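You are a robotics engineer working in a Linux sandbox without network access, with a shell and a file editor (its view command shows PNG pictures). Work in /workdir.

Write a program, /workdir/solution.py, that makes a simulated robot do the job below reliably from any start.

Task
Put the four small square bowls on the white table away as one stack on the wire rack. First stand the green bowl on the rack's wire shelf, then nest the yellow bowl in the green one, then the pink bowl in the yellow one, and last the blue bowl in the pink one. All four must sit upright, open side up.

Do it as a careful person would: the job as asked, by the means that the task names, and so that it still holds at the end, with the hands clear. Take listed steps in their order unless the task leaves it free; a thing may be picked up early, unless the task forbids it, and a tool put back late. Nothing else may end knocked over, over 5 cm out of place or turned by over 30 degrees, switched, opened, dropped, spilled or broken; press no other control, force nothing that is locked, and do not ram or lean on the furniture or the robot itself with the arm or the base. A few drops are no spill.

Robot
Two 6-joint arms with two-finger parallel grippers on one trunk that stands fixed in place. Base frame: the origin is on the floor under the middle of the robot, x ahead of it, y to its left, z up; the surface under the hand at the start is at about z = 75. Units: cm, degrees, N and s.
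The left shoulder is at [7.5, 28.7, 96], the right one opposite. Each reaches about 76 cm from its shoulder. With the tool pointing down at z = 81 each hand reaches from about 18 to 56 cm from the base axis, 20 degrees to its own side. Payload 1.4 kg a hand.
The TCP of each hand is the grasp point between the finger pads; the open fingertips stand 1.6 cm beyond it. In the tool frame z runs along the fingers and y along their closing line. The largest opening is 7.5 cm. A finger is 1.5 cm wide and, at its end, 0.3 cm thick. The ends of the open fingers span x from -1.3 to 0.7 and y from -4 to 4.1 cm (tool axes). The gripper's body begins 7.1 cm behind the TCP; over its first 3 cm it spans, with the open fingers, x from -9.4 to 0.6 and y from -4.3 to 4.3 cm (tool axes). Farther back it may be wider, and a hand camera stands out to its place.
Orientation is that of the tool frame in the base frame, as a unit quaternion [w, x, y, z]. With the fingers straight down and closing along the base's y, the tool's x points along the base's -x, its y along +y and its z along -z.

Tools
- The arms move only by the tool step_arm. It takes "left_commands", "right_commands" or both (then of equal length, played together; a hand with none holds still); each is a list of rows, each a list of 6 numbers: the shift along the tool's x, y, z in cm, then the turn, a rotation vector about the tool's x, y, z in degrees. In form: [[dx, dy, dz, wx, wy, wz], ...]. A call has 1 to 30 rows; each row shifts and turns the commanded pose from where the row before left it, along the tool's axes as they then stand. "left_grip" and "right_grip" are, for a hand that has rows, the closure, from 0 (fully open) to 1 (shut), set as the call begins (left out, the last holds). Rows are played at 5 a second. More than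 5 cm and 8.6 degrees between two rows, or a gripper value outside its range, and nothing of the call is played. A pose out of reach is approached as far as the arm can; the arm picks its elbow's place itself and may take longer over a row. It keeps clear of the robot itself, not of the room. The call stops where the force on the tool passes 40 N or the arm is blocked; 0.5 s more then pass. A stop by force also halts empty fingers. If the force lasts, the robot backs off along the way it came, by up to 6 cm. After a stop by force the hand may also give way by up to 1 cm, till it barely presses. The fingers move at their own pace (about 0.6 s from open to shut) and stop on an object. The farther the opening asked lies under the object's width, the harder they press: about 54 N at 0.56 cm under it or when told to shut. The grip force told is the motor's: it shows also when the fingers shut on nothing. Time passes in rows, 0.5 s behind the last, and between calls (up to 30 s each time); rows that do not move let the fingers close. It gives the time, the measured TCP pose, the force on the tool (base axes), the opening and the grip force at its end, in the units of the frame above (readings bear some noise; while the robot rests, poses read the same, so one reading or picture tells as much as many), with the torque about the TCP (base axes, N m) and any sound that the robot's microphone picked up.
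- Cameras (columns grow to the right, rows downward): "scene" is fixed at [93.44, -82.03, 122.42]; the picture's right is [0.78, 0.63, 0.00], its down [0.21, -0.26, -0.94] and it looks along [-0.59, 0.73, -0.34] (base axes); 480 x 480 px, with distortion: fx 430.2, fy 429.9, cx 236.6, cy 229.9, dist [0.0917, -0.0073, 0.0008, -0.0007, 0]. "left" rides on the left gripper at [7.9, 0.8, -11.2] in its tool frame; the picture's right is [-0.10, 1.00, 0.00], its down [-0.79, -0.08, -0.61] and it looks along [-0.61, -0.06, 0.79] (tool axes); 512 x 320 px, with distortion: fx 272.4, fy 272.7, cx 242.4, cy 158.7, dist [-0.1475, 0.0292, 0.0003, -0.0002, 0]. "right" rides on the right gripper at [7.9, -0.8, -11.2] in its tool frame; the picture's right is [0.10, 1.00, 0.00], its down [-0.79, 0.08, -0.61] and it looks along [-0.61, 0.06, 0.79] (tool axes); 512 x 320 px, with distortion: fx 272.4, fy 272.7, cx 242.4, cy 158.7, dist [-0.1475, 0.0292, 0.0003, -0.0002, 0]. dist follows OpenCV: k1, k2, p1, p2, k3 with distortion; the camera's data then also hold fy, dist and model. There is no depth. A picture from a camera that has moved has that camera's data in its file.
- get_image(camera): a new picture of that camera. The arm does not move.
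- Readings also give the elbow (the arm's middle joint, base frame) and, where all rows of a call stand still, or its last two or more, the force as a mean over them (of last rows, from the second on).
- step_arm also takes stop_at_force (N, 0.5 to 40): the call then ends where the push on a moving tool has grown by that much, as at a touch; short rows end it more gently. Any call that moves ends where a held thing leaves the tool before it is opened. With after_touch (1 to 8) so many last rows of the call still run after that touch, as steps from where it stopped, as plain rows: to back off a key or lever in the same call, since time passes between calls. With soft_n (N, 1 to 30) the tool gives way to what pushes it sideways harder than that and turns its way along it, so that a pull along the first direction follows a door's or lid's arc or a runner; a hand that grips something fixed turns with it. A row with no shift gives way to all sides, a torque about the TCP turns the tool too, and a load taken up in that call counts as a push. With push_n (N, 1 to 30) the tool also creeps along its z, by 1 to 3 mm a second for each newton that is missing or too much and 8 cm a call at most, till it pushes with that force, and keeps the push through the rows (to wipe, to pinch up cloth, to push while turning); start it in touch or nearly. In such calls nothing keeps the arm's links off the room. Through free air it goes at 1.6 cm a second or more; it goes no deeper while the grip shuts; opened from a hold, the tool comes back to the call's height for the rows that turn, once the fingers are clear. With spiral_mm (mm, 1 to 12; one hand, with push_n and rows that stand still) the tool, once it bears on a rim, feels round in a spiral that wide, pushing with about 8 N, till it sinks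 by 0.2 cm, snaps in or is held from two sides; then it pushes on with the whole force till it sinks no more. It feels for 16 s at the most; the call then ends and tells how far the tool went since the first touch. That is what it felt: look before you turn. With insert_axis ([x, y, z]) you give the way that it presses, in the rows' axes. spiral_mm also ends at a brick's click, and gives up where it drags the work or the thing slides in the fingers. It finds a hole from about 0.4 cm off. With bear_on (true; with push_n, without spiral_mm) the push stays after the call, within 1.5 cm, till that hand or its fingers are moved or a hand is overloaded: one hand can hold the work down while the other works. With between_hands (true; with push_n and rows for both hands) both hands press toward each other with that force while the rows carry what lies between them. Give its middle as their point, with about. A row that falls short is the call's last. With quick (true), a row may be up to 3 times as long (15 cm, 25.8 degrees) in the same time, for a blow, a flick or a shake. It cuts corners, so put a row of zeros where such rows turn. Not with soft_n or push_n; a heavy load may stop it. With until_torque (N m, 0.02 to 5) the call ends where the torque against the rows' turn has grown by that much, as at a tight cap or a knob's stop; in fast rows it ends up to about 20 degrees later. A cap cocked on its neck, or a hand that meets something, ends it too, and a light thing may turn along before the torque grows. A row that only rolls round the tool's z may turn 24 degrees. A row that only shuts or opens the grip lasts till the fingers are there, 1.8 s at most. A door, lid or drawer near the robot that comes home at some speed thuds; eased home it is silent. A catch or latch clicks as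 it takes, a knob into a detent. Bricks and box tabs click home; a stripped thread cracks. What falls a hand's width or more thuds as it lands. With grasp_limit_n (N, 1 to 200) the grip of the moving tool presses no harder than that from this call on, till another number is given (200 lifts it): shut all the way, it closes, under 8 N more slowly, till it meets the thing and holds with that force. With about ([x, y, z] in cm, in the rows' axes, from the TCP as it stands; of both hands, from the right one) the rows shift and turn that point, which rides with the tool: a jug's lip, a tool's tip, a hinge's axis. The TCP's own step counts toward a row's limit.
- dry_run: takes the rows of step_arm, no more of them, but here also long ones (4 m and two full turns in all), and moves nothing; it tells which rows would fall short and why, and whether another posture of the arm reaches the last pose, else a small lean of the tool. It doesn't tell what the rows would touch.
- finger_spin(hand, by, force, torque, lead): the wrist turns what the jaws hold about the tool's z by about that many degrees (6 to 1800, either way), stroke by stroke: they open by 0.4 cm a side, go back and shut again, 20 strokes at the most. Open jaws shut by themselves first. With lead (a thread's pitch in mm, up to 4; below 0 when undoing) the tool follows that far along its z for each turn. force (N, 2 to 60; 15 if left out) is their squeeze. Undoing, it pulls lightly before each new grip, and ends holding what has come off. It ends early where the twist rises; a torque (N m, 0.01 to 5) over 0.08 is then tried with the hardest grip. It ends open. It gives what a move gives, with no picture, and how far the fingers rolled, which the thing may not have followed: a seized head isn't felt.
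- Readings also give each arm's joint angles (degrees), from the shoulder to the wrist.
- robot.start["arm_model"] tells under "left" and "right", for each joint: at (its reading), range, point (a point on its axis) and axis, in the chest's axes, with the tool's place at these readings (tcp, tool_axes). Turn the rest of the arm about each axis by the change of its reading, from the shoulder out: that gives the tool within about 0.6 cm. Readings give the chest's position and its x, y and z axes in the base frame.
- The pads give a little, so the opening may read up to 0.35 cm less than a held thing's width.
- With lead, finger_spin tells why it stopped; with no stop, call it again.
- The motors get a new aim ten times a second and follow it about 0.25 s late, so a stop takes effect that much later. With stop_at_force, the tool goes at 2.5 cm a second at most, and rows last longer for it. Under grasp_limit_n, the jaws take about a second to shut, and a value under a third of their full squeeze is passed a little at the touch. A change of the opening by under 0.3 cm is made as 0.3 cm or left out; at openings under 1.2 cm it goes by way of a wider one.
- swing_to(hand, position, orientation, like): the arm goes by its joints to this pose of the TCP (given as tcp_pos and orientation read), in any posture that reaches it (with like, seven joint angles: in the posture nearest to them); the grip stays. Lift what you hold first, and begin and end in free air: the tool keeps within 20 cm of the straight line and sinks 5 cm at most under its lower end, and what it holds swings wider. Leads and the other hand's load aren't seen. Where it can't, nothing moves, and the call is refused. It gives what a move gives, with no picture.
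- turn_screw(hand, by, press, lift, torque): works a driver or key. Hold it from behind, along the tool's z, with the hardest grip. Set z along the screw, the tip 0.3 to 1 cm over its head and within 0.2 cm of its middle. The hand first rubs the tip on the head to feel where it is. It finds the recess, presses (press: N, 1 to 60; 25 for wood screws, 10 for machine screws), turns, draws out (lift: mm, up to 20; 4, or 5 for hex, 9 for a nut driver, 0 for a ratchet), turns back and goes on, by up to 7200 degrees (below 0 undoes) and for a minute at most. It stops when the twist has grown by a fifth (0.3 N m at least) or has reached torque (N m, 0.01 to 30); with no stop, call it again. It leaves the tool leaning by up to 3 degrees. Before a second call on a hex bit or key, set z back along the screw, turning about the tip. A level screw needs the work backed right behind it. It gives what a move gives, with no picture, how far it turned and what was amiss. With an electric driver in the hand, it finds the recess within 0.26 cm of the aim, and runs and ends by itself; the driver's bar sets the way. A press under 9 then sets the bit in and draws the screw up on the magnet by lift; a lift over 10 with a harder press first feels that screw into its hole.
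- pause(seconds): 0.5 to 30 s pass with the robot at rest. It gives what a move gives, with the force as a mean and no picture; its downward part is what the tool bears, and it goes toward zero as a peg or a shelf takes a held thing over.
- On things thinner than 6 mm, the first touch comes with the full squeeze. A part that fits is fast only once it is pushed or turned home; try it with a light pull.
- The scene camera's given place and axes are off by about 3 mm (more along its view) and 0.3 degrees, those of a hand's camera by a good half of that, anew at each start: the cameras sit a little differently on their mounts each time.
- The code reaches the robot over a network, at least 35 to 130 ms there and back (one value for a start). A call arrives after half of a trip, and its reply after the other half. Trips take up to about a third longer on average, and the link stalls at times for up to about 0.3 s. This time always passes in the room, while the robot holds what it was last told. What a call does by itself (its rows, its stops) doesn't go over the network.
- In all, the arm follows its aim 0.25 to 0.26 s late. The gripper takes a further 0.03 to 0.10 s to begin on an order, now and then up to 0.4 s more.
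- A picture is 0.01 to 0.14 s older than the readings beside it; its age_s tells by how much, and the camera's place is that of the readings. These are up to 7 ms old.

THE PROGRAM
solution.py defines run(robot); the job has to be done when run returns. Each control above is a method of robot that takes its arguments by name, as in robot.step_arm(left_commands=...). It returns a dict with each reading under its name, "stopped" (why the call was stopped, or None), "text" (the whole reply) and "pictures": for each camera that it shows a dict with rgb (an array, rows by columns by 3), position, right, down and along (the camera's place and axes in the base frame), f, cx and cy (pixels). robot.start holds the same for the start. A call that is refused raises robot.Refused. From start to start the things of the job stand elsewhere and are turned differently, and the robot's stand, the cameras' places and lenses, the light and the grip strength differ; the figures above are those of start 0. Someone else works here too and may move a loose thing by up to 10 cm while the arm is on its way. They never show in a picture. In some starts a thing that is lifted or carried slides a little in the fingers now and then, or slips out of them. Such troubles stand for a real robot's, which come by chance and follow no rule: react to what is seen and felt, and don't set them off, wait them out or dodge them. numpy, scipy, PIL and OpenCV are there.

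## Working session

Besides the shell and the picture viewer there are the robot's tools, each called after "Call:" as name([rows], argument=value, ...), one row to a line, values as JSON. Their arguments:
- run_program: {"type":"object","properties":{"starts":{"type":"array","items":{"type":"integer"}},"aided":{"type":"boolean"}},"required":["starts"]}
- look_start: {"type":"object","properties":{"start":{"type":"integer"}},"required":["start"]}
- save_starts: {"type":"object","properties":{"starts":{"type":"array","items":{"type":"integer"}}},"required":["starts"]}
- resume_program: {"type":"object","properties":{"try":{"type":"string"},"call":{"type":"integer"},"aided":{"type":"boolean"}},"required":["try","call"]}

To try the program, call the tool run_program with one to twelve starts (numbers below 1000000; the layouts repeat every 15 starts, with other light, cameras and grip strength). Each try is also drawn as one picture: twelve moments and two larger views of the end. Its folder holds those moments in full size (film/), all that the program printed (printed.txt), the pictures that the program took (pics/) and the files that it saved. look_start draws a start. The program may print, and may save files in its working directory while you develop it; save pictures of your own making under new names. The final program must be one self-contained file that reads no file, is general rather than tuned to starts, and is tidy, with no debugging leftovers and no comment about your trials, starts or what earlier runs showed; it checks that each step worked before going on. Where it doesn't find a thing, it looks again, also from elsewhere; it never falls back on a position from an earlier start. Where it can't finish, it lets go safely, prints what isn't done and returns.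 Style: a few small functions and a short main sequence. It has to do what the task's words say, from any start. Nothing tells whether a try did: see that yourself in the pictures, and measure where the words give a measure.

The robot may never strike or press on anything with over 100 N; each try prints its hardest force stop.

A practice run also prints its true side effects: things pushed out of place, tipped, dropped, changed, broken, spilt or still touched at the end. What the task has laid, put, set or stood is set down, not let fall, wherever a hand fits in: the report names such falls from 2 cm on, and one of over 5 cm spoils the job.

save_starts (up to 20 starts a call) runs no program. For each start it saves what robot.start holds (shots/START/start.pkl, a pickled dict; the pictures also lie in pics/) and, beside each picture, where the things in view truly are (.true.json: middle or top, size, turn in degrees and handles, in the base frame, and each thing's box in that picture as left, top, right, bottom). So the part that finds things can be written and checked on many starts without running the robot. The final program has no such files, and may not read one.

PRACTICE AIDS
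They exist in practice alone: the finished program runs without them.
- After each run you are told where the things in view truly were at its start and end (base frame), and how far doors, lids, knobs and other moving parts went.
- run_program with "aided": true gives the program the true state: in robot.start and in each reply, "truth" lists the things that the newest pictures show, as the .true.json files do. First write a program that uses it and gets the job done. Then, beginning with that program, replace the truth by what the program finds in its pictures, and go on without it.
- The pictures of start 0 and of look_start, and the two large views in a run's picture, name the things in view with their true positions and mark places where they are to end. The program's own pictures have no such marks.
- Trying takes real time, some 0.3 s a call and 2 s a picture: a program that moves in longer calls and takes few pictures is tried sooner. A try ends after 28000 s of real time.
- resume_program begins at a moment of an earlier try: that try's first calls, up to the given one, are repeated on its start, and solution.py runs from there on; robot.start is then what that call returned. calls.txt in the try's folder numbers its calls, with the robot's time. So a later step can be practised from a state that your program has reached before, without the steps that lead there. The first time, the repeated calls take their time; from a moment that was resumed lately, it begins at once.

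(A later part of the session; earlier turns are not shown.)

```bash
cd /workdir && cat src/f_plan.py; cat dev/tail.py; cat dev/marg.py dev/seat.py
```

```text
# ---------------------------------------------------------------- choosing grasps and places

PITCHES = grid((1, -1), np.arange(-15, 56, 5))    # the kinds of grasp: which way round, and how far pitched
AWKWARD = np.abs(PITCHES[:, 1] - 15) / 50
BACK = pose(-6.5 * Z)
LEANS = (0, 15, 30, 42)                           # how far the fingers may lean beyond a wall's slope
TIPS = np.arange(0, 13, 2)                        # how far a bowl may be tipped as it is let go
NO_WAY = -15                                      # the merit of a way that is out of reach
# The arm that takes a bowl, the tool's pose on the bowl before and after the fingers shut, and a place on the
# table if the bowl has to be passed on by way of one.
Plan = namedtuple("Plan", "arm approach hold stopover")


@functools.lru_cache(None)
def wall_grasps(depth=DEPTH, lean=0):
    """The tool's poses on a bowl, by kind and by wall: sloping with the wall, and pitched forward along it."""
    tools = np.array([from_axes([side * Y, side * X, -Z], (0, 0, 0)) @ pose(rotvec=-pitch * Y) @ pose((0.4, 0, -0.3))
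                      for side, pitch in PITCHES])
    tools[:, 2, 3] -= depth / 2 + apply(tools, finger_points(0)[0][:2])[..., 2].min(1)
    return QUARTERS @ pose((4.52, 0, RIM), WALL_SLOPE * Y) @ pose(-depth / 2 * Z, lean * Y) @ tools[:, None]


def raised(arm, T, height):
    """A pose above T, and a little towards the arm, where there is more reach."""
    return pose(height * (Z - 0.3 * outward(arm, T))) @ T


def tipped(arm, bowl, angle):
    """A bowl's pose, tipped towards the arm, which gives the arm more reach."""
    middle = (bowl @ pose(RIM / 2 * Z))[..., :3, 3]
    return pose(middle + 0.04 * angle * Z, angle * np.cross(outward(arm, bowl), Z)) @ pose(-middle) @ bowl


def room(world, arm, tools, without):
    """By how many cm the arm can reach these tool poses, and those above and behind them, clear of other things."""
    q = world.belief.aim(arm, np.stack([tools, raised(arm, tools, HOVER), tools @ BACK], -3))
    spare = np.minimum(arm.slack(q).min(-1), 2)
    ok = spare > 0
    spare[ok] = np.minimum(spare[ok], 2 * (world.gap(arm, q[ok], without).min(-1) - 0.7))
    return spare


def rooms(world, bowls, without, grasps=wall_grasps(), tip=0):
    """The room for taking or leaving bowls at these poses: by pose, arm, kind of grasp and wall."""
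    spare = [room(world, arm, tipped(arm, bowls, tip)[..., None, None, :, :] @ grasps, without) for arm in world.arms]
    return np.where(np.stack(spare, -3) > 0.3, np.stack(spare, -3), -np.inf)


def rooms_on_rack(world, bowls):
    """The same for leaving bowls on the rack, where they may be tipped if there is no other way."""
    return np.maximum(rooms(world, bowls, ORDER), rooms(world, bowls, ORDER, tip=TIPS[-2]) - 1.5)


def merit(here, there):
    """How good each arm and kind of grasp is for carrying a bowl between two places with this much room."""
    return np.maximum(np.minimum(here.max(-1), there.max(-1)) - AWKWARD, NO_WAY)


def table_spots(world, colour):
    """Free places for a bowl among the things on the table, each turned another way; else where it last stood."""
    places = grid(np.arange(24, 80, 2.5), np.arange(-80, 81, 2.5))
    spots = upright(*places.T, TABLE, 37 * np.arange(len(places)))
    free = (np.abs(apply(inv(world.rack), spots[:, :3, 3])[:, :2]) > (23.5, 17.5)).any(1) & (beyond(places, world.table) < 0)
    for other in set(world.standing()) - {colour}:
        free &= norm(places - world.bowl(other)[:2, 3], axis=1) > 12
    return spots[free][::free.sum() // 150 + 1] if free.any() else world.bowl(colour)[None]


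class Ways:
    """The ways of taking a bowl away: straight from where it stands, or by way of a free place on the table.

    A bowl in the stack is gripped higher, clear of the rim below. For a very far one the fingers lean more than
    its wall does, and it tips into line as they shut.
    """

    def __init__(self, world, colour):
        depth, without = (SHALLOW, ORDER) if world.in_stack(colour) else (DEPTH, [colour])
        self.spots = table_spots(world, colour)
        self.midway = rooms(world, self.spots, [colour])
        heres = {lean: rooms(world, world.bowl(colour), without, wall_grasps(depth, lean)) for lean in LEANS}
        lean = max(LEANS, key=lambda lean: min(heres[lean].max(), 1.2) - lean / 100)
        self.here, self.approaches, self.holds = heres[lean], wall_grasps(depth, lean), wall_grasps(depth)
        for tool in world.tried:
            change = between(tool, world.bowl(colour) @ self.approaches)
            self.here -= 2 * (norm(change / (3, 3, 3, 30, 30, 30), axis=-1) < 1)

    def merits(self, there):
        """How good they are for a place with this much room: first the straight way, then each of the others."""
        first, second = (merit(self.midway, end).max((-2, -1)) for end in (self.here, there))
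        return np.r_[merit(self.here, there).max(), np.minimum(first, second) - 1.5]


def shelf_spot(world):
    """The place on the shelf, as near its middle as may be, to which all the bowls are brought most easily."""
    ways = [Ways(world, colour) for colour in ORDER]

    def ease(theres):
        merits = [way.merits(there).max() for way, there in zip(ways, theres)]
        return min(merits) + np.mean(merits)

    places = grid((-10, -8, -6, -3, 0, 3, 6, 8, 10), (-5.2, -4.2, -2.1, 0, 2.1, 4.2, 5.2))
    costs = (places[:, 0] / 10) ** 2 + 1.5 * (places[:, 1] / 5) ** 4 + np.abs(places[:, 1]) / 10
    best, ceiling = -np.inf, ease([np.full_like(ways[0].here, 2)] * 4)
    for cost, (u, v) in zip(np.sort(costs), places[costs.argsort()]):
        if best < ceiling - cost:
            spots = world.rack @ upright(u, v, SHELF - TABLE, np.arange(0, 90, 15))
            for spot in spots:
                score = ease(rooms_on_rack(world, spot @ upright(0, 0, (0.5, 3, 4.5, 6), 0))) - cost
                if score > best:
                    best, chosen = score, spot
    return chosen


def choose(world, colour, goal):
    """The best plan for bringing a bowl to its goal."""
    ways, there = Ways(world, colour), rooms_on_rack(world, goal @ pose(1.4 * Z * bool(world.stack)))
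    merits = ways.merits(there)
    if merits.max() <= NO_WAY:
        raise Trouble("no grasp reaches both the bowl and its place")
    way = merits.argmax()
    options = merit(ways.here, ways.midway[way - 1] if way else there)
    arm, kind = np.unravel_index(options.argmax(), options.shape)
    grasp = kind, ways.here[arm, kind].argmax()
    return Plan(world.arms[arm], ways.approaches[grasp], ways.holds[grasp], ways.spots[way - 1] if way else None)


def top_of_stack(world):
    """Where a bowl comes to stand, upright, in the top one of the stack."""
    top = world.bowl(world.stack[-1])
    x, y, z = apply(top, (RIM * Z)[None])[0]
    return upright(x, y, z - RIM + NEST, yaw_of(top))


def best_turn(world, arm, goal):
    """Which of the four ways round the held bowl is best put at its goal."""
    spare = [room(world, arm, tipped(arm, goal, tip) @ QUARTERS @ world.belief.pose("grasp"), ORDER) for tip in TIPS]
    return QUARTERS[np.mean(spare, 0).argmax()]


def release_pose(world, arm, goal, nesting=False):
    """The tool's pose for letting the held bowl go just over its goal, tipped a little where the reach needs it."""
    tools = pose(0.3 * Z) @ np.array([tipped(arm, goal, tip) for tip in TIPS]) @ world.belief.pose("grasp")
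    if nesting:
        fingertips = apply(inv(world.bowl(world.stack[-1])) @ tools, np.vstack(finger_points(0)))[..., 2].min(1)
        tools[:, 2, 3] += np.maximum(RIM + 0.55 - fingertips, 0)
    slack = arm.slack(world.belief.aim(arm, np.array([tools, raised(arm, tools, HOVER - nesting)]))).min(0)
    if slack.max() < 0.3:
        raise Trouble("the place is out of reach with the bowl held like this")
    return tools[np.argmax(np.minimum(slack, 0.8) - 0.01 * TIPS)]


# ================================================================ development logging
import pickle, time, traceback
np.set_printoptions(precision=2, suppress=True, linewidth=200)
_LOG = []; _TXT = open('log.txt', 'w'); _S = {}
def say(*a): print(*a, file=_TXT, flush=True)
def brief(T): return '(%.2f %.2f %.2f yaw %.1f tilt %.1f)' % (*T[:3, 3], np.degrees(np.arctan2(T[1, 0] - T[0, 1], T[0, 0] + T[1, 1])), tilt_of(T))
class Spy:
    def __init__(s, robot): s._r = robot; s.start = robot.start; s.Refused = robot.Refused; s.last = robot.start; s.n = 0
    def __getattr__(s, name):
        def call(**k):
            r = getattr(s._r, name)(**k); s.last = r; s.n += 1
            if name == 'get_image': s.pic = r['pictures'][k['camera']]
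            if name == 'step_arm':
                h = 'left' if 'left_commands' in k else 'right'; s.arm_reply = r; _S['t'] = r['t']
                say('   call', s.n, h, len(k[h + '_commands']), 'rows t', r['t'], 'tcp', r[h + '_tcp_pos'], 'F', r[h + '_force'], 'w', r[h + '_gripper_width'], r[h + '_finger_force'], r['stopped'] or '', [(x, r[x]) for x in r if 'sound' in x or 'short' in x or 'hear' in x] or '')
                if r['stopped']: say(r['text'])
            return r
        return call
def _truth(world):
    th = world.robot.last.get('truth') or []
    return [t for t in th if t['name'] == 'square bowl']
_look = World.look
def look(self, arm=None):
    lost = set(self.lost); before = copy.deepcopy(self.belief); ih = self.belief.pose('grasp') if self.held else None; t0 = time.process_time()
    seen = _look(self, arm); view, cam = self.shots[-1]
    say('LOOK', len(_LOG), 'call', self.robot.n, arm.hand if arm else 'scene', sorted(seen), 'cpu %.1f' % (time.process_time() - t0), 'cal', self.belief.error(arm.hand) if arm else '', self.belief.error(arm.hand + ' flex') if arm else '')
    T = _truth(self); poses = {}
    for c in ORDER:
        if c == self.held: P = self.belief.tool(self.holder, self.holder.angles) @ inv(self.belief.pose('grasp'))
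        elif c in self.belief.slots: P = self.bowl(c)
        else: continue
        poses[c] = P
        if c not in seen: continue
        m = (P @ [0, 0, 2.2, 1])[:3]; s = ''
        if T:
            t = min(T, key=lambda t: norm(t['centre'] - m)); yaw = np.degrees(np.arctan2(P[1, 0] - P[0, 1], P[0, 0] + P[1, 1]))
            s = 'err %s yaw %.1f truetilt %s z %s' % (m - t['centre'], (yaw - t['yaw'] + 45) % 90 - 45, t['tilt'], t['foot_top_z'])
        say('      ', c, brief(P), s, ('inhand %s' % self.belief.error('grasp')) if c == self.held else '')
    if T: say('       truth', [(t['centre'], t['yaw'], t['tilt']) for t in T if t['centre'][2] > 77.25 or t['tilt']])
    _LOG.append(dict(call=self.robot.n, hand=arm and arm.hand, pic=self.robot.pic, angles=arm and arm.angles, opening=arm and arm.opening, before=before.__dict__, after=copy.deepcopy(self.belief.__dict__), camera=cam, poses=poses,
                     seen=sorted(seen), lost=lost, held=self.held, holder=self.holder and self.holder.hand, stack=list(self.stack), rack=self.rack, truth=self.robot.last.get('truth')))
    return seen
World.look = look
_observe = Belief.observe
def observe(self, view, colour, held=False):
    view.why = (); r = _observe(self, view, colour, held)
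    if view.why and self is _S['w'].belief: say('        obs', colour, 'ok' if r else 'NO', np.array(view.why))
    return r
Belief.observe = observe
_init = World.__init__
def init(self, robot): _init(self, robot); _S['w'] = self
World.__init__ = init
_settle = Arm.settle
def settle(self, within):
    a = between(self.fk(self.angles), self.fk(self.goal)); n = self.robot.n; _settle(self, within); b = between(self.fk(self.angles), self.fk(self.goal))
    say('   settle', within, '%.2f/%.1f -> %.2f/%.1f in' % (norm(a[:3]), norm(a[3:]), norm(b[:3]), norm(b[3:])), self.robot.n - n, 'slack %.1f' % self.slack(self.goal), 'lead', self.lead)
Arm.settle = settle
def _wrap(name, show=None):
    f = globals()[name]
    def g(*a, **k):
        say('>>', name, *[x.hand if isinstance(x, Arm) else x for x in a if isinstance(x, (str, Arm))]); t0 = time.process_time()
        try: r = f(*a, **k)
        except Trouble as e: say('!! TROUBLE in', name, e); _S.setdefault('troubles', []).append(f'{name}: {e}'); raise
        if show: say('<<', name, show(r, *a), 'cpu %.1f' % (time.process_time() - t0))
        return r
    globals()[name] = g
def _kind(g):
    i = np.abs(wall_grasps() - g).sum((2, 3)); k, w = np.unravel_index(i.argmin(), i.shape); return PITCHES[k], w
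for _n in ('pick', 'nest', 'set_down', 'locate', 'locate_rack', 'free_hands', 'survey', 'check_rack', 'bring_over', 'let_go', 'take_out'):
    if _n in globals(): _wrap(_n)
_wrap('find_rack', lambda r, *a: (brief(r[0]), round(float(r[1]), 2)))
_wrap('in_place', lambda r, w, c: (r, between(w.bowl(w.stack[-1]) if w.stack else w.rack, w.bowl(c))[:3].round(2).tolist(), round(float(tilt_of(w.bowl(c))), 1)))
_wrap('shelf_spot', lambda r, w: (brief(r), brief(inv(w.rack) @ r)))
_wrap('choose', lambda r, *a: (r[0].hand, _kind(r[2]), r[3] is not None and brief(r[3]), 'lean %.0f' % norm(between(r[1], r[2])[3:])))
_run = run
def run(robot):
    t0 = time.process_time()
    try: _run(Spy(robot))
    except Exception: say(traceback.format_exc()); print(traceback.format_exc()[-400:])
    print('looks', len(_LOG), 'cpu %.0f' % (time.process_time() - t0), 't', _S.get('t'), list(dict.fromkeys(_S.get('troubles', []))), len(_S.get('troubles', [])))
    pickle.dump(({k: v for k, v in robot.start.items()}, _LOG), open('log.pkl', 'wb'))
"""margins: python dev/marg.py 012"""
import sys,glob; sys.path.insert(0,'dev')
from show import *
np.set_printoptions(precision=1,suppress=True,linewidth=220)
def yaw_of(P): return np.degrees(np.arctan2(P[1,0]-P[0,1],P[0,0]+P[1,1]))
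for d in sorted(sum([glob.glob(f'runs/{a}_start*') for a in sys.argv[1:]],[]),key=lambda d:(d[:8],int(d.split('start')[1]))):
    try: w,log=load_run(d[5:])
    except Exception as e: continue
    out=[]; slide=0
    for A,B in zip(log,log[1:]):
        T=lambda L:[t for t in L['truth'] or [] if t['name']=='square bowl']
        def true(L,c):
            m=(L['poses'][c]@[0,0,2.2,1])[:3]; t=min(T(L),key=lambda t:norm((t['centre']-m)*(1,1,3))); return t,m-t['centre'],(yaw_of(L['poses'][c])-t['yaw']+45)%90-45
        if not T(A) or not T(B): continue
        if A['held']:
            b=Belief(); b.__dict__=A['after']; e=b.error('grasp'); slide=max(slide,norm(e[3:]))
        if A['held'] and not B['held']:
            c=A['held']; h,eh,yh=true(A,c)
            if A['stack'] and A['poses'][c][2,3]>89:
                s,es,ys=true(A,A['stack'][0]); s2=true(B,A['stack'][0])[0]
                out.append(f"{c[0]} rel{eh-es} y{(h['yaw']-s['yaw']+45)%90-45:.0f} mv{norm(np.subtract(s2['centre'],s['centre'])):.1f}/{abs((s2['yaw']-s['yaw']+45)%90-45):.0f}")
            else:
                s2=true(B,c)[0]; out.append(f"{c[0]} ez{eh[2]:.1f} y{(s2['yaw']-h['yaw']+45)%90-45:.0f}")
    print(d[5:],'slide %.0f'%slide,' | '.join(out))
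import sys,glob; sys.path.insert(0,'dev')
from show import *
np.set_printoptions(precision=2,suppress=True,linewidth=220)
rows=[]
for d in sorted(sum([glob.glob(f'runs/{a}_start*') for a in sys.argv[1:]],[])):
    try: st,log=pickle.load(open(d+'/log.pkl','rb'))
    except Exception: continue
    for i,(A,B) in enumerate(zip(log,log[1:])):
        c=A['held']
        if c and not B['held'] and A['stack'] and A['poses'][c][2,3]>89 and c in B['seen'] and B['truth']:
            P,Q=B['poses'][c],B['poses'][A['stack'][-1]]; T=sorted([t for t in B['truth'] if t['name']=='square bowl' and t['centre'][2]>91],key=lambda t:t['centre'][2])
            n=len(A['stack']); e=between(Q,P); rim=apply(P,(RIM*Z)[None])[0,2]
            rows.append((e[2],rim-RIM-SHELF-.97*n,(e[5]+45)%90-45,tilt_of(P),T[-1]['centre'][2]-92.1-.97*n))
            if abs(rows[-1][0]-1)>.22 or abs(rows[-1][1])>.25 or rows[-1][-1]>.15: print(d[5:],i+1,c,np.array(rows[-1]))
R=np.array(rows); ok=R[:,-1]<.15; print(ok.sum(),'mean',R[ok].mean(0),'sd',R[ok].std(0),'min',R[ok].min(0),'max',R[ok].max(0))
```

```bash
cd /workdir && for s in 63 66 71; do echo == $s; grep -n -A200 '>> nest' runs/019_start$s/log.txt | tail -62 | cut -c1-260 | grep -v settle | tail -45; done; ls runs/019_start63 runs/019_start63/film
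```

```text
== 63
328-   call 96 left 3 rows t 186.2 tcp [47.5, -2.02, 79.71] F [-2.2, 2.1, 2.6] w 0.29 50.8  
329-   call 97 left 7 rows t 188.2 tcp [46.27, -0.85, 83.87] F [5.4, -5.4, -3.5] w 0.29 51.4  
331-        obs blue ok [287.     1.     0.     0.97   0.54   0.19   1.69]
332-LOOK 29 call 98 left ['blue'] cpu 0.1 cal [ 0.58  0.33 -0.23  1.18  1.33  4.05  0.22  0.28  0.26] [0. 0. 0. 0. 0. 0.]
333-       blue (47.50 -4.18 79.42 yaw 8.0 tilt 1.4) err [0.1  0.07 0.42] yaw 2.0 truetilt 2 z [78.8, 83.7] inhand [ 0.08 -0.06 -0.04 -0.16  0.71 -1.39]
334-       truth [([65.9, 2.7, 92.1], 5.0, 0), ([65.9, 2.7, 93.1], 95.0, 0), ([65.9, 2.7, 94.0], -85.0, 0), ([47.4, -4.3, 81.2], -174.0, 2)]
335:>> nest left
336-   call 99 left 18 rows t 192.7 tcp [63.99, 6.84, 102.01] F [-6.2, 2.9, -2.2] w 0.29 51.3  
338-        obs pink ok [108.     0.69   0.     0.93   0.15   1.35   5.92]
339-        obs blue ok [261.     1.     0.     0.98   0.49   0.07   0.56]
340-LOOK 30 call 100 left ['blue', 'pink'] cpu 0.2 cal [ 0.57  0.34 -0.27  1.2   1.32  4.04  0.22  0.29  0.26] [ 0.16 -0.15 -0.18  0.06  0.1  -0.05]
341-       pink (66.72 3.00 91.88 yaw 93.8 tilt 0.7) err [0.84 0.33 0.08] yaw -1.2 truetilt 0 z [91.8, 96.2] 
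342-       blue (64.64 3.36 97.61 yaw 4.4 tilt 1.1) err [0.07 0.54 0.21] yaw 1.4 truetilt 1 z [97.2, 101.9] inhand [ 0.08 -0.07  0.03 -0.05  1.02 -1.64]
343-       truth [([65.9, 2.7, 92.1], 5.0, 0), ([65.9, 2.7, 93.1], 95.0, 0), ([65.9, 2.7, 94.0], -85.0, 0), ([64.6, 2.8, 99.6], -177.0, 1)]
344-   call 101 left 5 rows t 194.5 tcp [65.29, 6.97, 99.77] F [-9.6, 3.4, -1.7] w 0.29 51.2  
345-   call 102 left 1 rows t 195.3 tcp [65.72, 6.83, 100.16] F [-0.1, 0.1, 0.8] w 0.29 50.4  
347-        obs pink ok [90.    0.86  0.    0.89  0.13  0.58  6.19]
348-        obs green ok [35.    1.    0.    0.66  0.06  0.12  1.44]
349-        obs blue ok [129.     0.91   0.     0.97   0.22   0.21   1.16]
350-LOOK 31 call 103 left ['blue', 'green', 'pink'] cpu 0.1 cal [ 0.58  0.32 -0.24  1.21  1.32  4.05  0.23  0.28  0.26] [-0.1  -0.11  0.18 -0.12  0.01 -0.03]
351-       green (66.40 3.06 89.98 yaw 94.2 tilt 1.4) err [0.47 0.4  0.08] yaw -0.8 truetilt 0 z [89.9, 94.3] 
352-       pink (66.52 3.07 91.89 yaw 92.6 tilt 0.8) err [0.62 0.4  0.09] yaw -2.4 truetilt 0 z [91.8, 96.2] 
353-       blue (66.78 3.33 95.85 yaw 4.1 tilt 0.9) err [0.45 0.53 0.25] yaw 2.1 truetilt 0 z [95.5, 100.0] inhand [ 0.08 -0.08  0.11  0.07  1.76 -1.53]
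354-       truth [([65.9, 2.7, 92.1], 5.0, 0), ([65.9, 2.7, 93.1], 95.0, 0), ([65.9, 2.7, 94.0], -85.0, 0), ([66.3, 2.8, 97.8], -178.0, 0)]
355-   call 104 left 3 rows t 196.7 tcp [65.55, 6.66, 98.18] F [1.8, -0.4, 3.3] w 0.29 51.7  
356-   call 105 left 1 rows t 197.4 tcp [65.67, 6.61, 98.24] F [5.0, -2.3, 1.1] w 0.29 51.0  
358->> let_go left
359-   call 106 left 3 rows t 198.8 tcp [65.77, 6.57, 98.38] F [-1.2, -0.3, 0.2] w 1.51 0.2  
360-   call 107 left 4 rows t 200.2 tcp [64.95, 6.94, 99.75] F [6.4, -3.3, 0.0] w 1.51 0.3  
362-   call 108 left 7 rows t 202.2 tcp [60.37, 7.71, 101.83] F [4.8, -2.2, -0.9] w 1.51 0.1  
364-   call 109 left 3 rows t 203.6 tcp [60.34, 7.69, 101.8] F [4.3, -0.6, -0.6] w 2.99 0.0  
365-        obs blue ok [191.     0.96   0.     0.92   0.46   0.28   3.53]
366-        obs pink ok [23.    0.96  0.    0.86  0.05  0.26  4.26]
367-        obs green ok [52.    1.    0.    0.92  0.13  0.13  4.51]
368-LOOK 32 call 110 left ['blue', 'green', 'pink'] cpu 0.1 cal [ 0.59  0.35 -0.25  1.2   1.32  4.06  0.22  0.28  0.27] [ 0.02 -0.03  0.03 -0.01  0.05  0.05]
369-       green (66.28 3.47 89.99 yaw 99.0 tilt 1.7) err [0.34 0.22 0.09] yaw 0.0 truetilt 0 z [89.9, 94.3] 
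370-       pink (66.36 3.50 91.84 yaw 97.7 tilt 1.2) err [0.44 0.25 0.04] yaw -1.3 truetilt 0 z [91.8, 96.2] 
371-       blue (66.13 3.93 93.29 yaw 98.5 tilt 4.8) err [0.46 0.25 0.08] yaw -1.5 truetilt 6 z [92.5, 98.2] 
372-       truth [([65.9, 3.3, 92.1], 9.0, 0), ([65.9, 3.3, 93.1], 99.0, 0), ([65.9, 3.3, 94.0], -81.0, 0), ([65.7, 3.5, 95.4], -170.0, 6)]
373->> in_place blue
374-<< in_place (np.True_, [0.43, 0.16, 1.46], 4.8) cpu 0.0
375->> free_hands
376-   call 111 left 3 rows t 205.0 tcp [60.34, 7.69, 101.81] F [3.4, -1.3, -0.1] w 2.99 0.1  
377-   call 112 right 3 rows t 206.2 tcp [23.88, -47.93, 102.11] F [0.7, -0.2, 0.3] w 2.99 0.1  
378-   call 113 left 27 rows t 212.2 tcp [24.03, 48.05, 102.37] F [2.7, 1.8, 1.8] w 2.99 0.2  
== 66
389-   call 108 left 3 rows t 233.5 tcp [50.58, -0.98, 80.66] F [-2.7, 1.6, -0.2] w 0.31 55.6  
390-   call 109 left 7 rows t 235.7 tcp [49.44, -0.09, 85.17] F [3.6, -2.6, -1.9] w 0.31 56.3  
392-        obs blue ok [319.     1.     0.     0.97   0.58   0.22   1.96]
393-LOOK 32 call 110 left ['blue'] cpu 0.1 cal [ 0.24  0.17  0.19  5.01 -1.77  0.98  1.32 -0.03 -0.08] [0. 0. 0. 0. 0. 0.]
394-       blue (46.27 -1.47 79.63 yaw 29.5 tilt 0.9) err [-0.45  0.66  0.13] yaw 2.5 truetilt 1 z [79.4, 84.0] inhand [ 0.06 -0.02  0.17 -0.86  1.05 -1.69]
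395-       truth [([69.2, 6.2, 92.1], -168.0, 0), ([69.2, 6.2, 93.1], 102.0, 0), ([69.2, 6.2, 94.2], -168.0, 2), ([46.7, -2.1, 81.7], 27.0, 1)]
396:>> nest left
397-   call 111 left 24 rows t 241.5 tcp [66.62, 9.73, 104.18] F [-8.0, 3.2, -3.8] w 0.31 55.5  
399-        obs pink ok [91.    0.9   0.    0.96  0.15  0.44 10.7 ]
400-        obs blue ok [309.     0.98   0.     0.96   0.55   0.18   0.39]
401-LOOK 33 call 112 left ['blue', 'pink'] cpu 0.2 cal [ 0.24  0.19  0.2   4.98 -1.78  0.97  1.32 -0.03 -0.07] [ 0.15 -0.13 -0.03  0.09  0.15 -0.23]
402-       pink (69.11 6.92 91.99 yaw 100.6 tilt 3.0) err [-0.13  0.62 -0.02] yaw -1.4 truetilt 2 z [91.8, 96.6] 
403-       blue (67.94 6.64 98.32 yaw 102.3 tilt 0.4) err [-0.38  0.65  0.22] yaw 3.3 truetilt 1 z [98.1, 102.6] inhand [ 0.04 -0.03  0.22 -0.82  1.25 -1.85]
404-       truth [([69.2, 6.2, 92.1], -168.0, 0), ([69.2, 6.2, 93.1], 102.0, 0), ([69.2, 6.2, 94.2], -168.0, 2), ([68.3, 6.0, 100.3], 99.0, 1)]
405-   call 113 left 4 rows t 243.4 tcp [67.22, 10.02, 101.91] F [-4.1, 1.0, 0.1] w 0.31 55.9  
406-   call 114 left 1 rows t 244.4 tcp [67.52, 9.95, 101.79] F [6.4, -3.2, 1.0] w 0.31 56.2  
407-   call 115 left 1 rows t 245.3 tcp [67.58, 9.96, 101.58] F [5.1, -2.4, 1.8] w 0.31 56.0  
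408-   call 116 left 1 rows t 246.2 tcp [67.54, 9.95, 101.55] F [7.7, -2.6, 2.0] w 0.31 55.7  
409-   call 117 left 1 rows t 247.1 tcp [67.39, 9.99, 101.7] F [8.6, -2.6, 1.1] w 0.31 56.1  
411-        obs pink ok [70.    0.89  0.    0.88  0.11  0.52  5.61]
412-        obs green ok [49.    1.    0.    0.78  0.08  0.12  2.8 ]
413-        obs blue ok [214.     0.96   0.     0.96   0.37   0.18   1.3 ]
414-LOOK 34 call 118 left ['blue', 'green', 'pink'] cpu 0.1 cal [ 0.24  0.24  0.18  4.95 -1.78  0.97  1.31 -0.04 -0.05] [ 0.19 -0.06  0.08 -0.13 -0.01  0.14]
415-       green (69.14 6.97 90.01 yaw 101.8 tilt 0.7) err [-0.08  0.78  0.11] yaw -0.2 truetilt 0 z [89.9, 94.3] 
416-       pink (69.19 7.01 91.97 yaw 99.6 tilt 2.3) err [-0.04  0.72 -0.03] yaw -2.4 truetilt 2 z [91.8, 96.6] 
417-       blue (68.59 7.01 95.68 yaw 100.7 tilt 1.0) err [-0.32  0.77  0.18] yaw 3.7 truetilt 1 z [95.4, 99.9] inhand [ 0.05 -0.02  0.29 -0.72  1.7  -2.04]
418-       truth [([69.2, 6.2, 92.1], -168.0, 0), ([69.2, 6.2, 93.1], 102.0, 0), ([69.2, 6.2, 94.2], -168.0, 2), ([68.9, 6.2, 97.7], 97.0, 1)]
419-   call 119 left 3 rows t 248.6 tcp [67.95, 10.01, 100.33] F [-14.2, 3.9, -4.6] w 0.31 56.1  
421->> let_go left
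422-   call 120 left 3 rows t 249.9 tcp [68.07, 9.96, 100.32] F [-6.6, 2.8, -1.7] w 1.52 0.6  
423-   call 121 left 4 rows t 251.4 tcp [67.5, 10.17, 101.85] F [0.9, -0.8, -1.5] w 1.52 0.1  
425-   call 122 left 7 rows t 253.5 tcp [62.82, 10.12, 104.03] F [8.0, -1.4, 2.7] w 1.52 0.0  
427-   call 123 left 3 rows t 255.0 tcp [62.81, 10.12, 104.01] F [4.5, -0.9, 1.7] w 3.01 0.1  
428-        obs blue ok [174.     0.93   0.     0.87   0.4    0.28   0.08]
429-        obs green ok [29.    1.    0.    0.71  0.07  0.04  0.48]
430-LOOK 35 call 124 left ['blue', 'green'] cpu 0.1 cal [ 0.25  0.24  0.19  4.96 -1.78  0.98  1.31 -0.04 -0.05] [ 0.02 -0.    0.   -0.02  0.01  0.02]
431-       green (69.22 7.06 90.01 yaw 101.7 tilt 0.7) err [-0.21  0.66  0.11] yaw 0.7 truetilt 0 z [89.9, 94.3] 
432-       blue (69.24 7.16 92.94 yaw 99.4 tilt 3.1) err [-0.19  0.54 -0.06] yaw -1.6 truetilt 3 z [92.7, 97.7] 
433-       truth [([69.4, 6.4, 92.1], -169.0, 0), ([69.4, 6.4, 93.1], 101.0, 0), ([69.4, 6.4, 94.0], -169.0, 0), ([69.4, 6.5, 95.2], 101.0, 3)]
434->> in_place blue
435-<< in_place (np.True_, [0.09, -0.0, 0.97], 3.1) cpu 0.0
436->> free_hands
437-   call 125 left 3 rows t 256.5 tcp [62.81, 10.11, 104.02] F [4.6, -0.8, 1.8] w 3.01 0.0  
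438-   call 126 right 3 rows t 257.8 tcp [23.78, -48.14, 102.14] F [0.9, 0.2, 0.7] w 2.94 0.0  
439-   call 127 left 27 rows t 263.8 tcp [24.28, 48.04, 102.37] F [2.6, 1.1, 1.0] w 3.01 0.1  
== 71
283-        obs blue ok [364.     1.     0.     0.97   0.68   0.19   6.  ]
284-LOOK 25 call 90 right ['blue'] cpu 0.1 cal [ 0.28  0.09 -0.08  4.29 -0.01  2.05  0.86 -0.2  -0.09] [0. 0. 0. 0. 0. 0.]
285-       blue (50.54 -24.14 79.39 yaw 13.4 tilt 1.6) err [-0.82 -0.12  0.09] yaw -0.6 truetilt 1 z [79.1, 83.8] inhand [0.11 0.16 0.2  0.48 1.14 1.94]
286-       truth [([68.9, -11.4, 92.1], -104.0, 0), ([68.9, -11.4, 93.1], 166.0, 0), ([68.9, -11.4, 94.0], -14.0, 0), ([51.3, -24.0, 81.5], -76.0, 1)]
287:>> nest right
288-   call 91 right 19 rows t 167.2 tcp [65.94, -15.39, 103.1] F [-6.6, -2.2, -1.2] w 0.29 55.6  
290-        obs pink ok [83.    0.95  0.    0.96  0.16  0.3   3.54]
291-        obs blue ok [274.     0.98   0.     0.96   0.5    0.21   0.87]
292-LOOK 26 call 92 right ['blue', 'pink'] cpu 0.1 cal [ 0.3   0.09 -0.12  4.31  0.    2.07  0.85 -0.21 -0.1 ] [ 0.04  0.06 -0.15 -0.03  0.01  0.01]
293-       pink (68.62 -11.07 91.81 yaw -12.9 tilt 0.6) err [-0.3   0.32  0.01] yaw 1.1 truetilt 0 z [91.8, 96.2] 
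294-       blue (66.76 -11.46 97.85 yaw -13.9 tilt 0.2) err [-0.94  0.15  0.25] yaw -0.9 truetilt 1 z [97.6, 102.1] inhand [0.1  0.19 0.22 0.64 1.35 2.04]
295-       truth [([68.9, -11.4, 92.1], -104.0, 0), ([68.9, -11.4, 93.1], 166.0, 0), ([68.9, -11.4, 94.0], -14.0, 0), ([67.7, -11.6, 99.8], -103.0, 1)]
296-   call 93 right 5 rows t 169.1 tcp [66.97, -15.36, 100.29] F [-14.5, -3.0, -4.9] w 0.29 55.4  
297-   call 94 right 1 rows t 169.9 tcp [67.2, -15.26, 100.64] F [-7.3, -0.9, -2.5] w 0.29 54.8  
298-   call 95 right 1 rows t 170.8 tcp [67.21, -15.26, 100.57] F [-7.9, -1.6, -1.8] w 0.29 54.6  
299-   call 96 right 1 rows t 171.6 tcp [67.43, -15.18, 100.45] F [-3.6, -1.3, -1.2] w 0.29 55.1  
300-   call 97 right 1 rows t 172.4 tcp [67.42, -15.16, 100.46] F [-11.6, -2.8, -4.2] w 0.29 54.7  
302-        obs pink ok [65.    0.77  0.    0.87  0.09  0.91  4.47]
303-        obs green ok [51.    1.    0.    0.82  0.09  0.06  0.82]
304-        obs blue ok [209.     0.97   0.     0.95   0.38   0.2    0.76]
305-LOOK 27 call 98 right ['blue', 'green', 'pink'] cpu 0.1 cal [ 0.29  0.08 -0.1   4.31  0.    2.06  0.86 -0.21 -0.09] [-0.03  0.09  0.1   0.07 -0.02  0.01]
306-       green (68.46 -11.12 89.90 yaw -13.1 tilt 2.0) err [-0.52  0.25 -0.  ] yaw 0.9 truetilt 0 z [89.9, 94.3] 
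307-       pink (68.51 -11.13 91.80 yaw -12.1 tilt 0.9) err [-0.42  0.26  0.  ] yaw 1.9 truetilt 0 z [91.8, 96.2] 
308-       blue (68.38 -11.21 95.16 yaw -13.1 tilt 0.3) err [-0.62  0.2   0.16] yaw -0.1 truetilt 1 z [94.8, 99.5] inhand [0.1  0.19 0.22 0.74 1.65 2.1 ]
309-       truth [([68.9, -11.4, 92.1], -104.0, 0), ([68.9, -11.4, 93.1], 166.0, 0), ([68.9, -11.4, 94.0], -14.0, 0), ([69.0, -11.4, 97.2], -103.0, 1)]
310-   call 99 right 3 rows t 173.9 tcp [67.89, -15.23, 99.0] F [1.9, 1.0, 1.9] w 0.29 55.2  
311-   call 100 right 1 rows t 174.8 tcp [67.83, -15.13, 99.09] F [12.0, 4.0, 2.3] w 0.29 55.2  
312-   call 101 right 1 rows t 175.7 tcp [67.59, -15.13, 99.09] F [7.8, 1.8, 0.9] w 0.29 54.8  
314->> let_go right
315-   call 102 right 3 rows t 177.1 tcp [67.46, -15.12, 99.27] F [0.2, 0.2, -0.9] w 1.48 0.1  
316-   call 103 right 4 rows t 178.5 tcp [66.64, -15.38, 100.46] F [-4.9, -2.1, -4.8] w 1.48 0.1  
318-   call 104 right 7 rows t 180.5 tcp [62.48, -15.42, 103.03] F [8.4, 1.5, 2.6] w 1.48 0.0  
320-   call 105 right 3 rows t 182.2 tcp [62.46, -15.42, 102.99] F [5.8, 1.2, 2.6] w 2.99 0.1  
321-        obs blue ok [180.     0.96   0.     0.89   0.43   0.43   1.77]
322-        obs green ok [43.    1.    0.    0.85  0.1   0.08  1.43]
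323-LOOK 28 call 106 right ['blue', 'green'] cpu 0.1 cal [ 0.28  0.08 -0.08  4.31 -0.01  2.04  0.87 -0.2  -0.09] [ 0.08  0.01  0.1   0.01  0.03 -0.02]
324-       green (68.02 -11.67 89.91 yaw -14.5 tilt 2.1) err [-0.66  0.4   0.01] yaw 2.5 truetilt 0 z [89.9, 94.3] 
325-       blue (67.95 -11.91 92.93 yaw -12.9 tilt 2.7) err [-0.6   0.29 -0.08] yaw 4.1 truetilt 3 z [92.7, 97.7] 
326-       truth [([68.6, -12.1, 92.1], -107.0, 0), ([68.6, -12.1, 93.1], 163.0, 0), ([68.6, -12.1, 94.0], -17.0, 0), ([68.5, -12.1, 95.2], -107.0, 3)]
327->> in_place blue
328-<< in_place (np.True_, [-0.05, -0.24, 1.12], 2.7) cpu 0.0
329->> free_hands
330-   call 107 left 3 rows t 183.6 tcp [23.83, 47.86, 102.23] F [0.4, 0.7, 0.3] w 2.99 0.0  
331-   call 108 right 3 rows t 184.9 tcp [62.45, -15.41, 102.99] F [5.7, 1.6, 1.7] w 2.99 0.0  
332-   call 109 right 25 rows t 190.6 tcp [24.05, -48.34, 101.97] F [2.5, -1.3, 2.1] w 2.99 0.0  
runs/019_start63:
calls.txt
film
film.png
log.pkl
log.txt
pics
printed.txt
solution.py

runs/019_start63/film:
00_0s.png
01_12s.png
02_36s.png
03_50s.png
04_79s.png
05_85s.png
06_106s.png
07_118s.png
08_140s.png
09_163s.png
10_193s.png
11_212s.png
```

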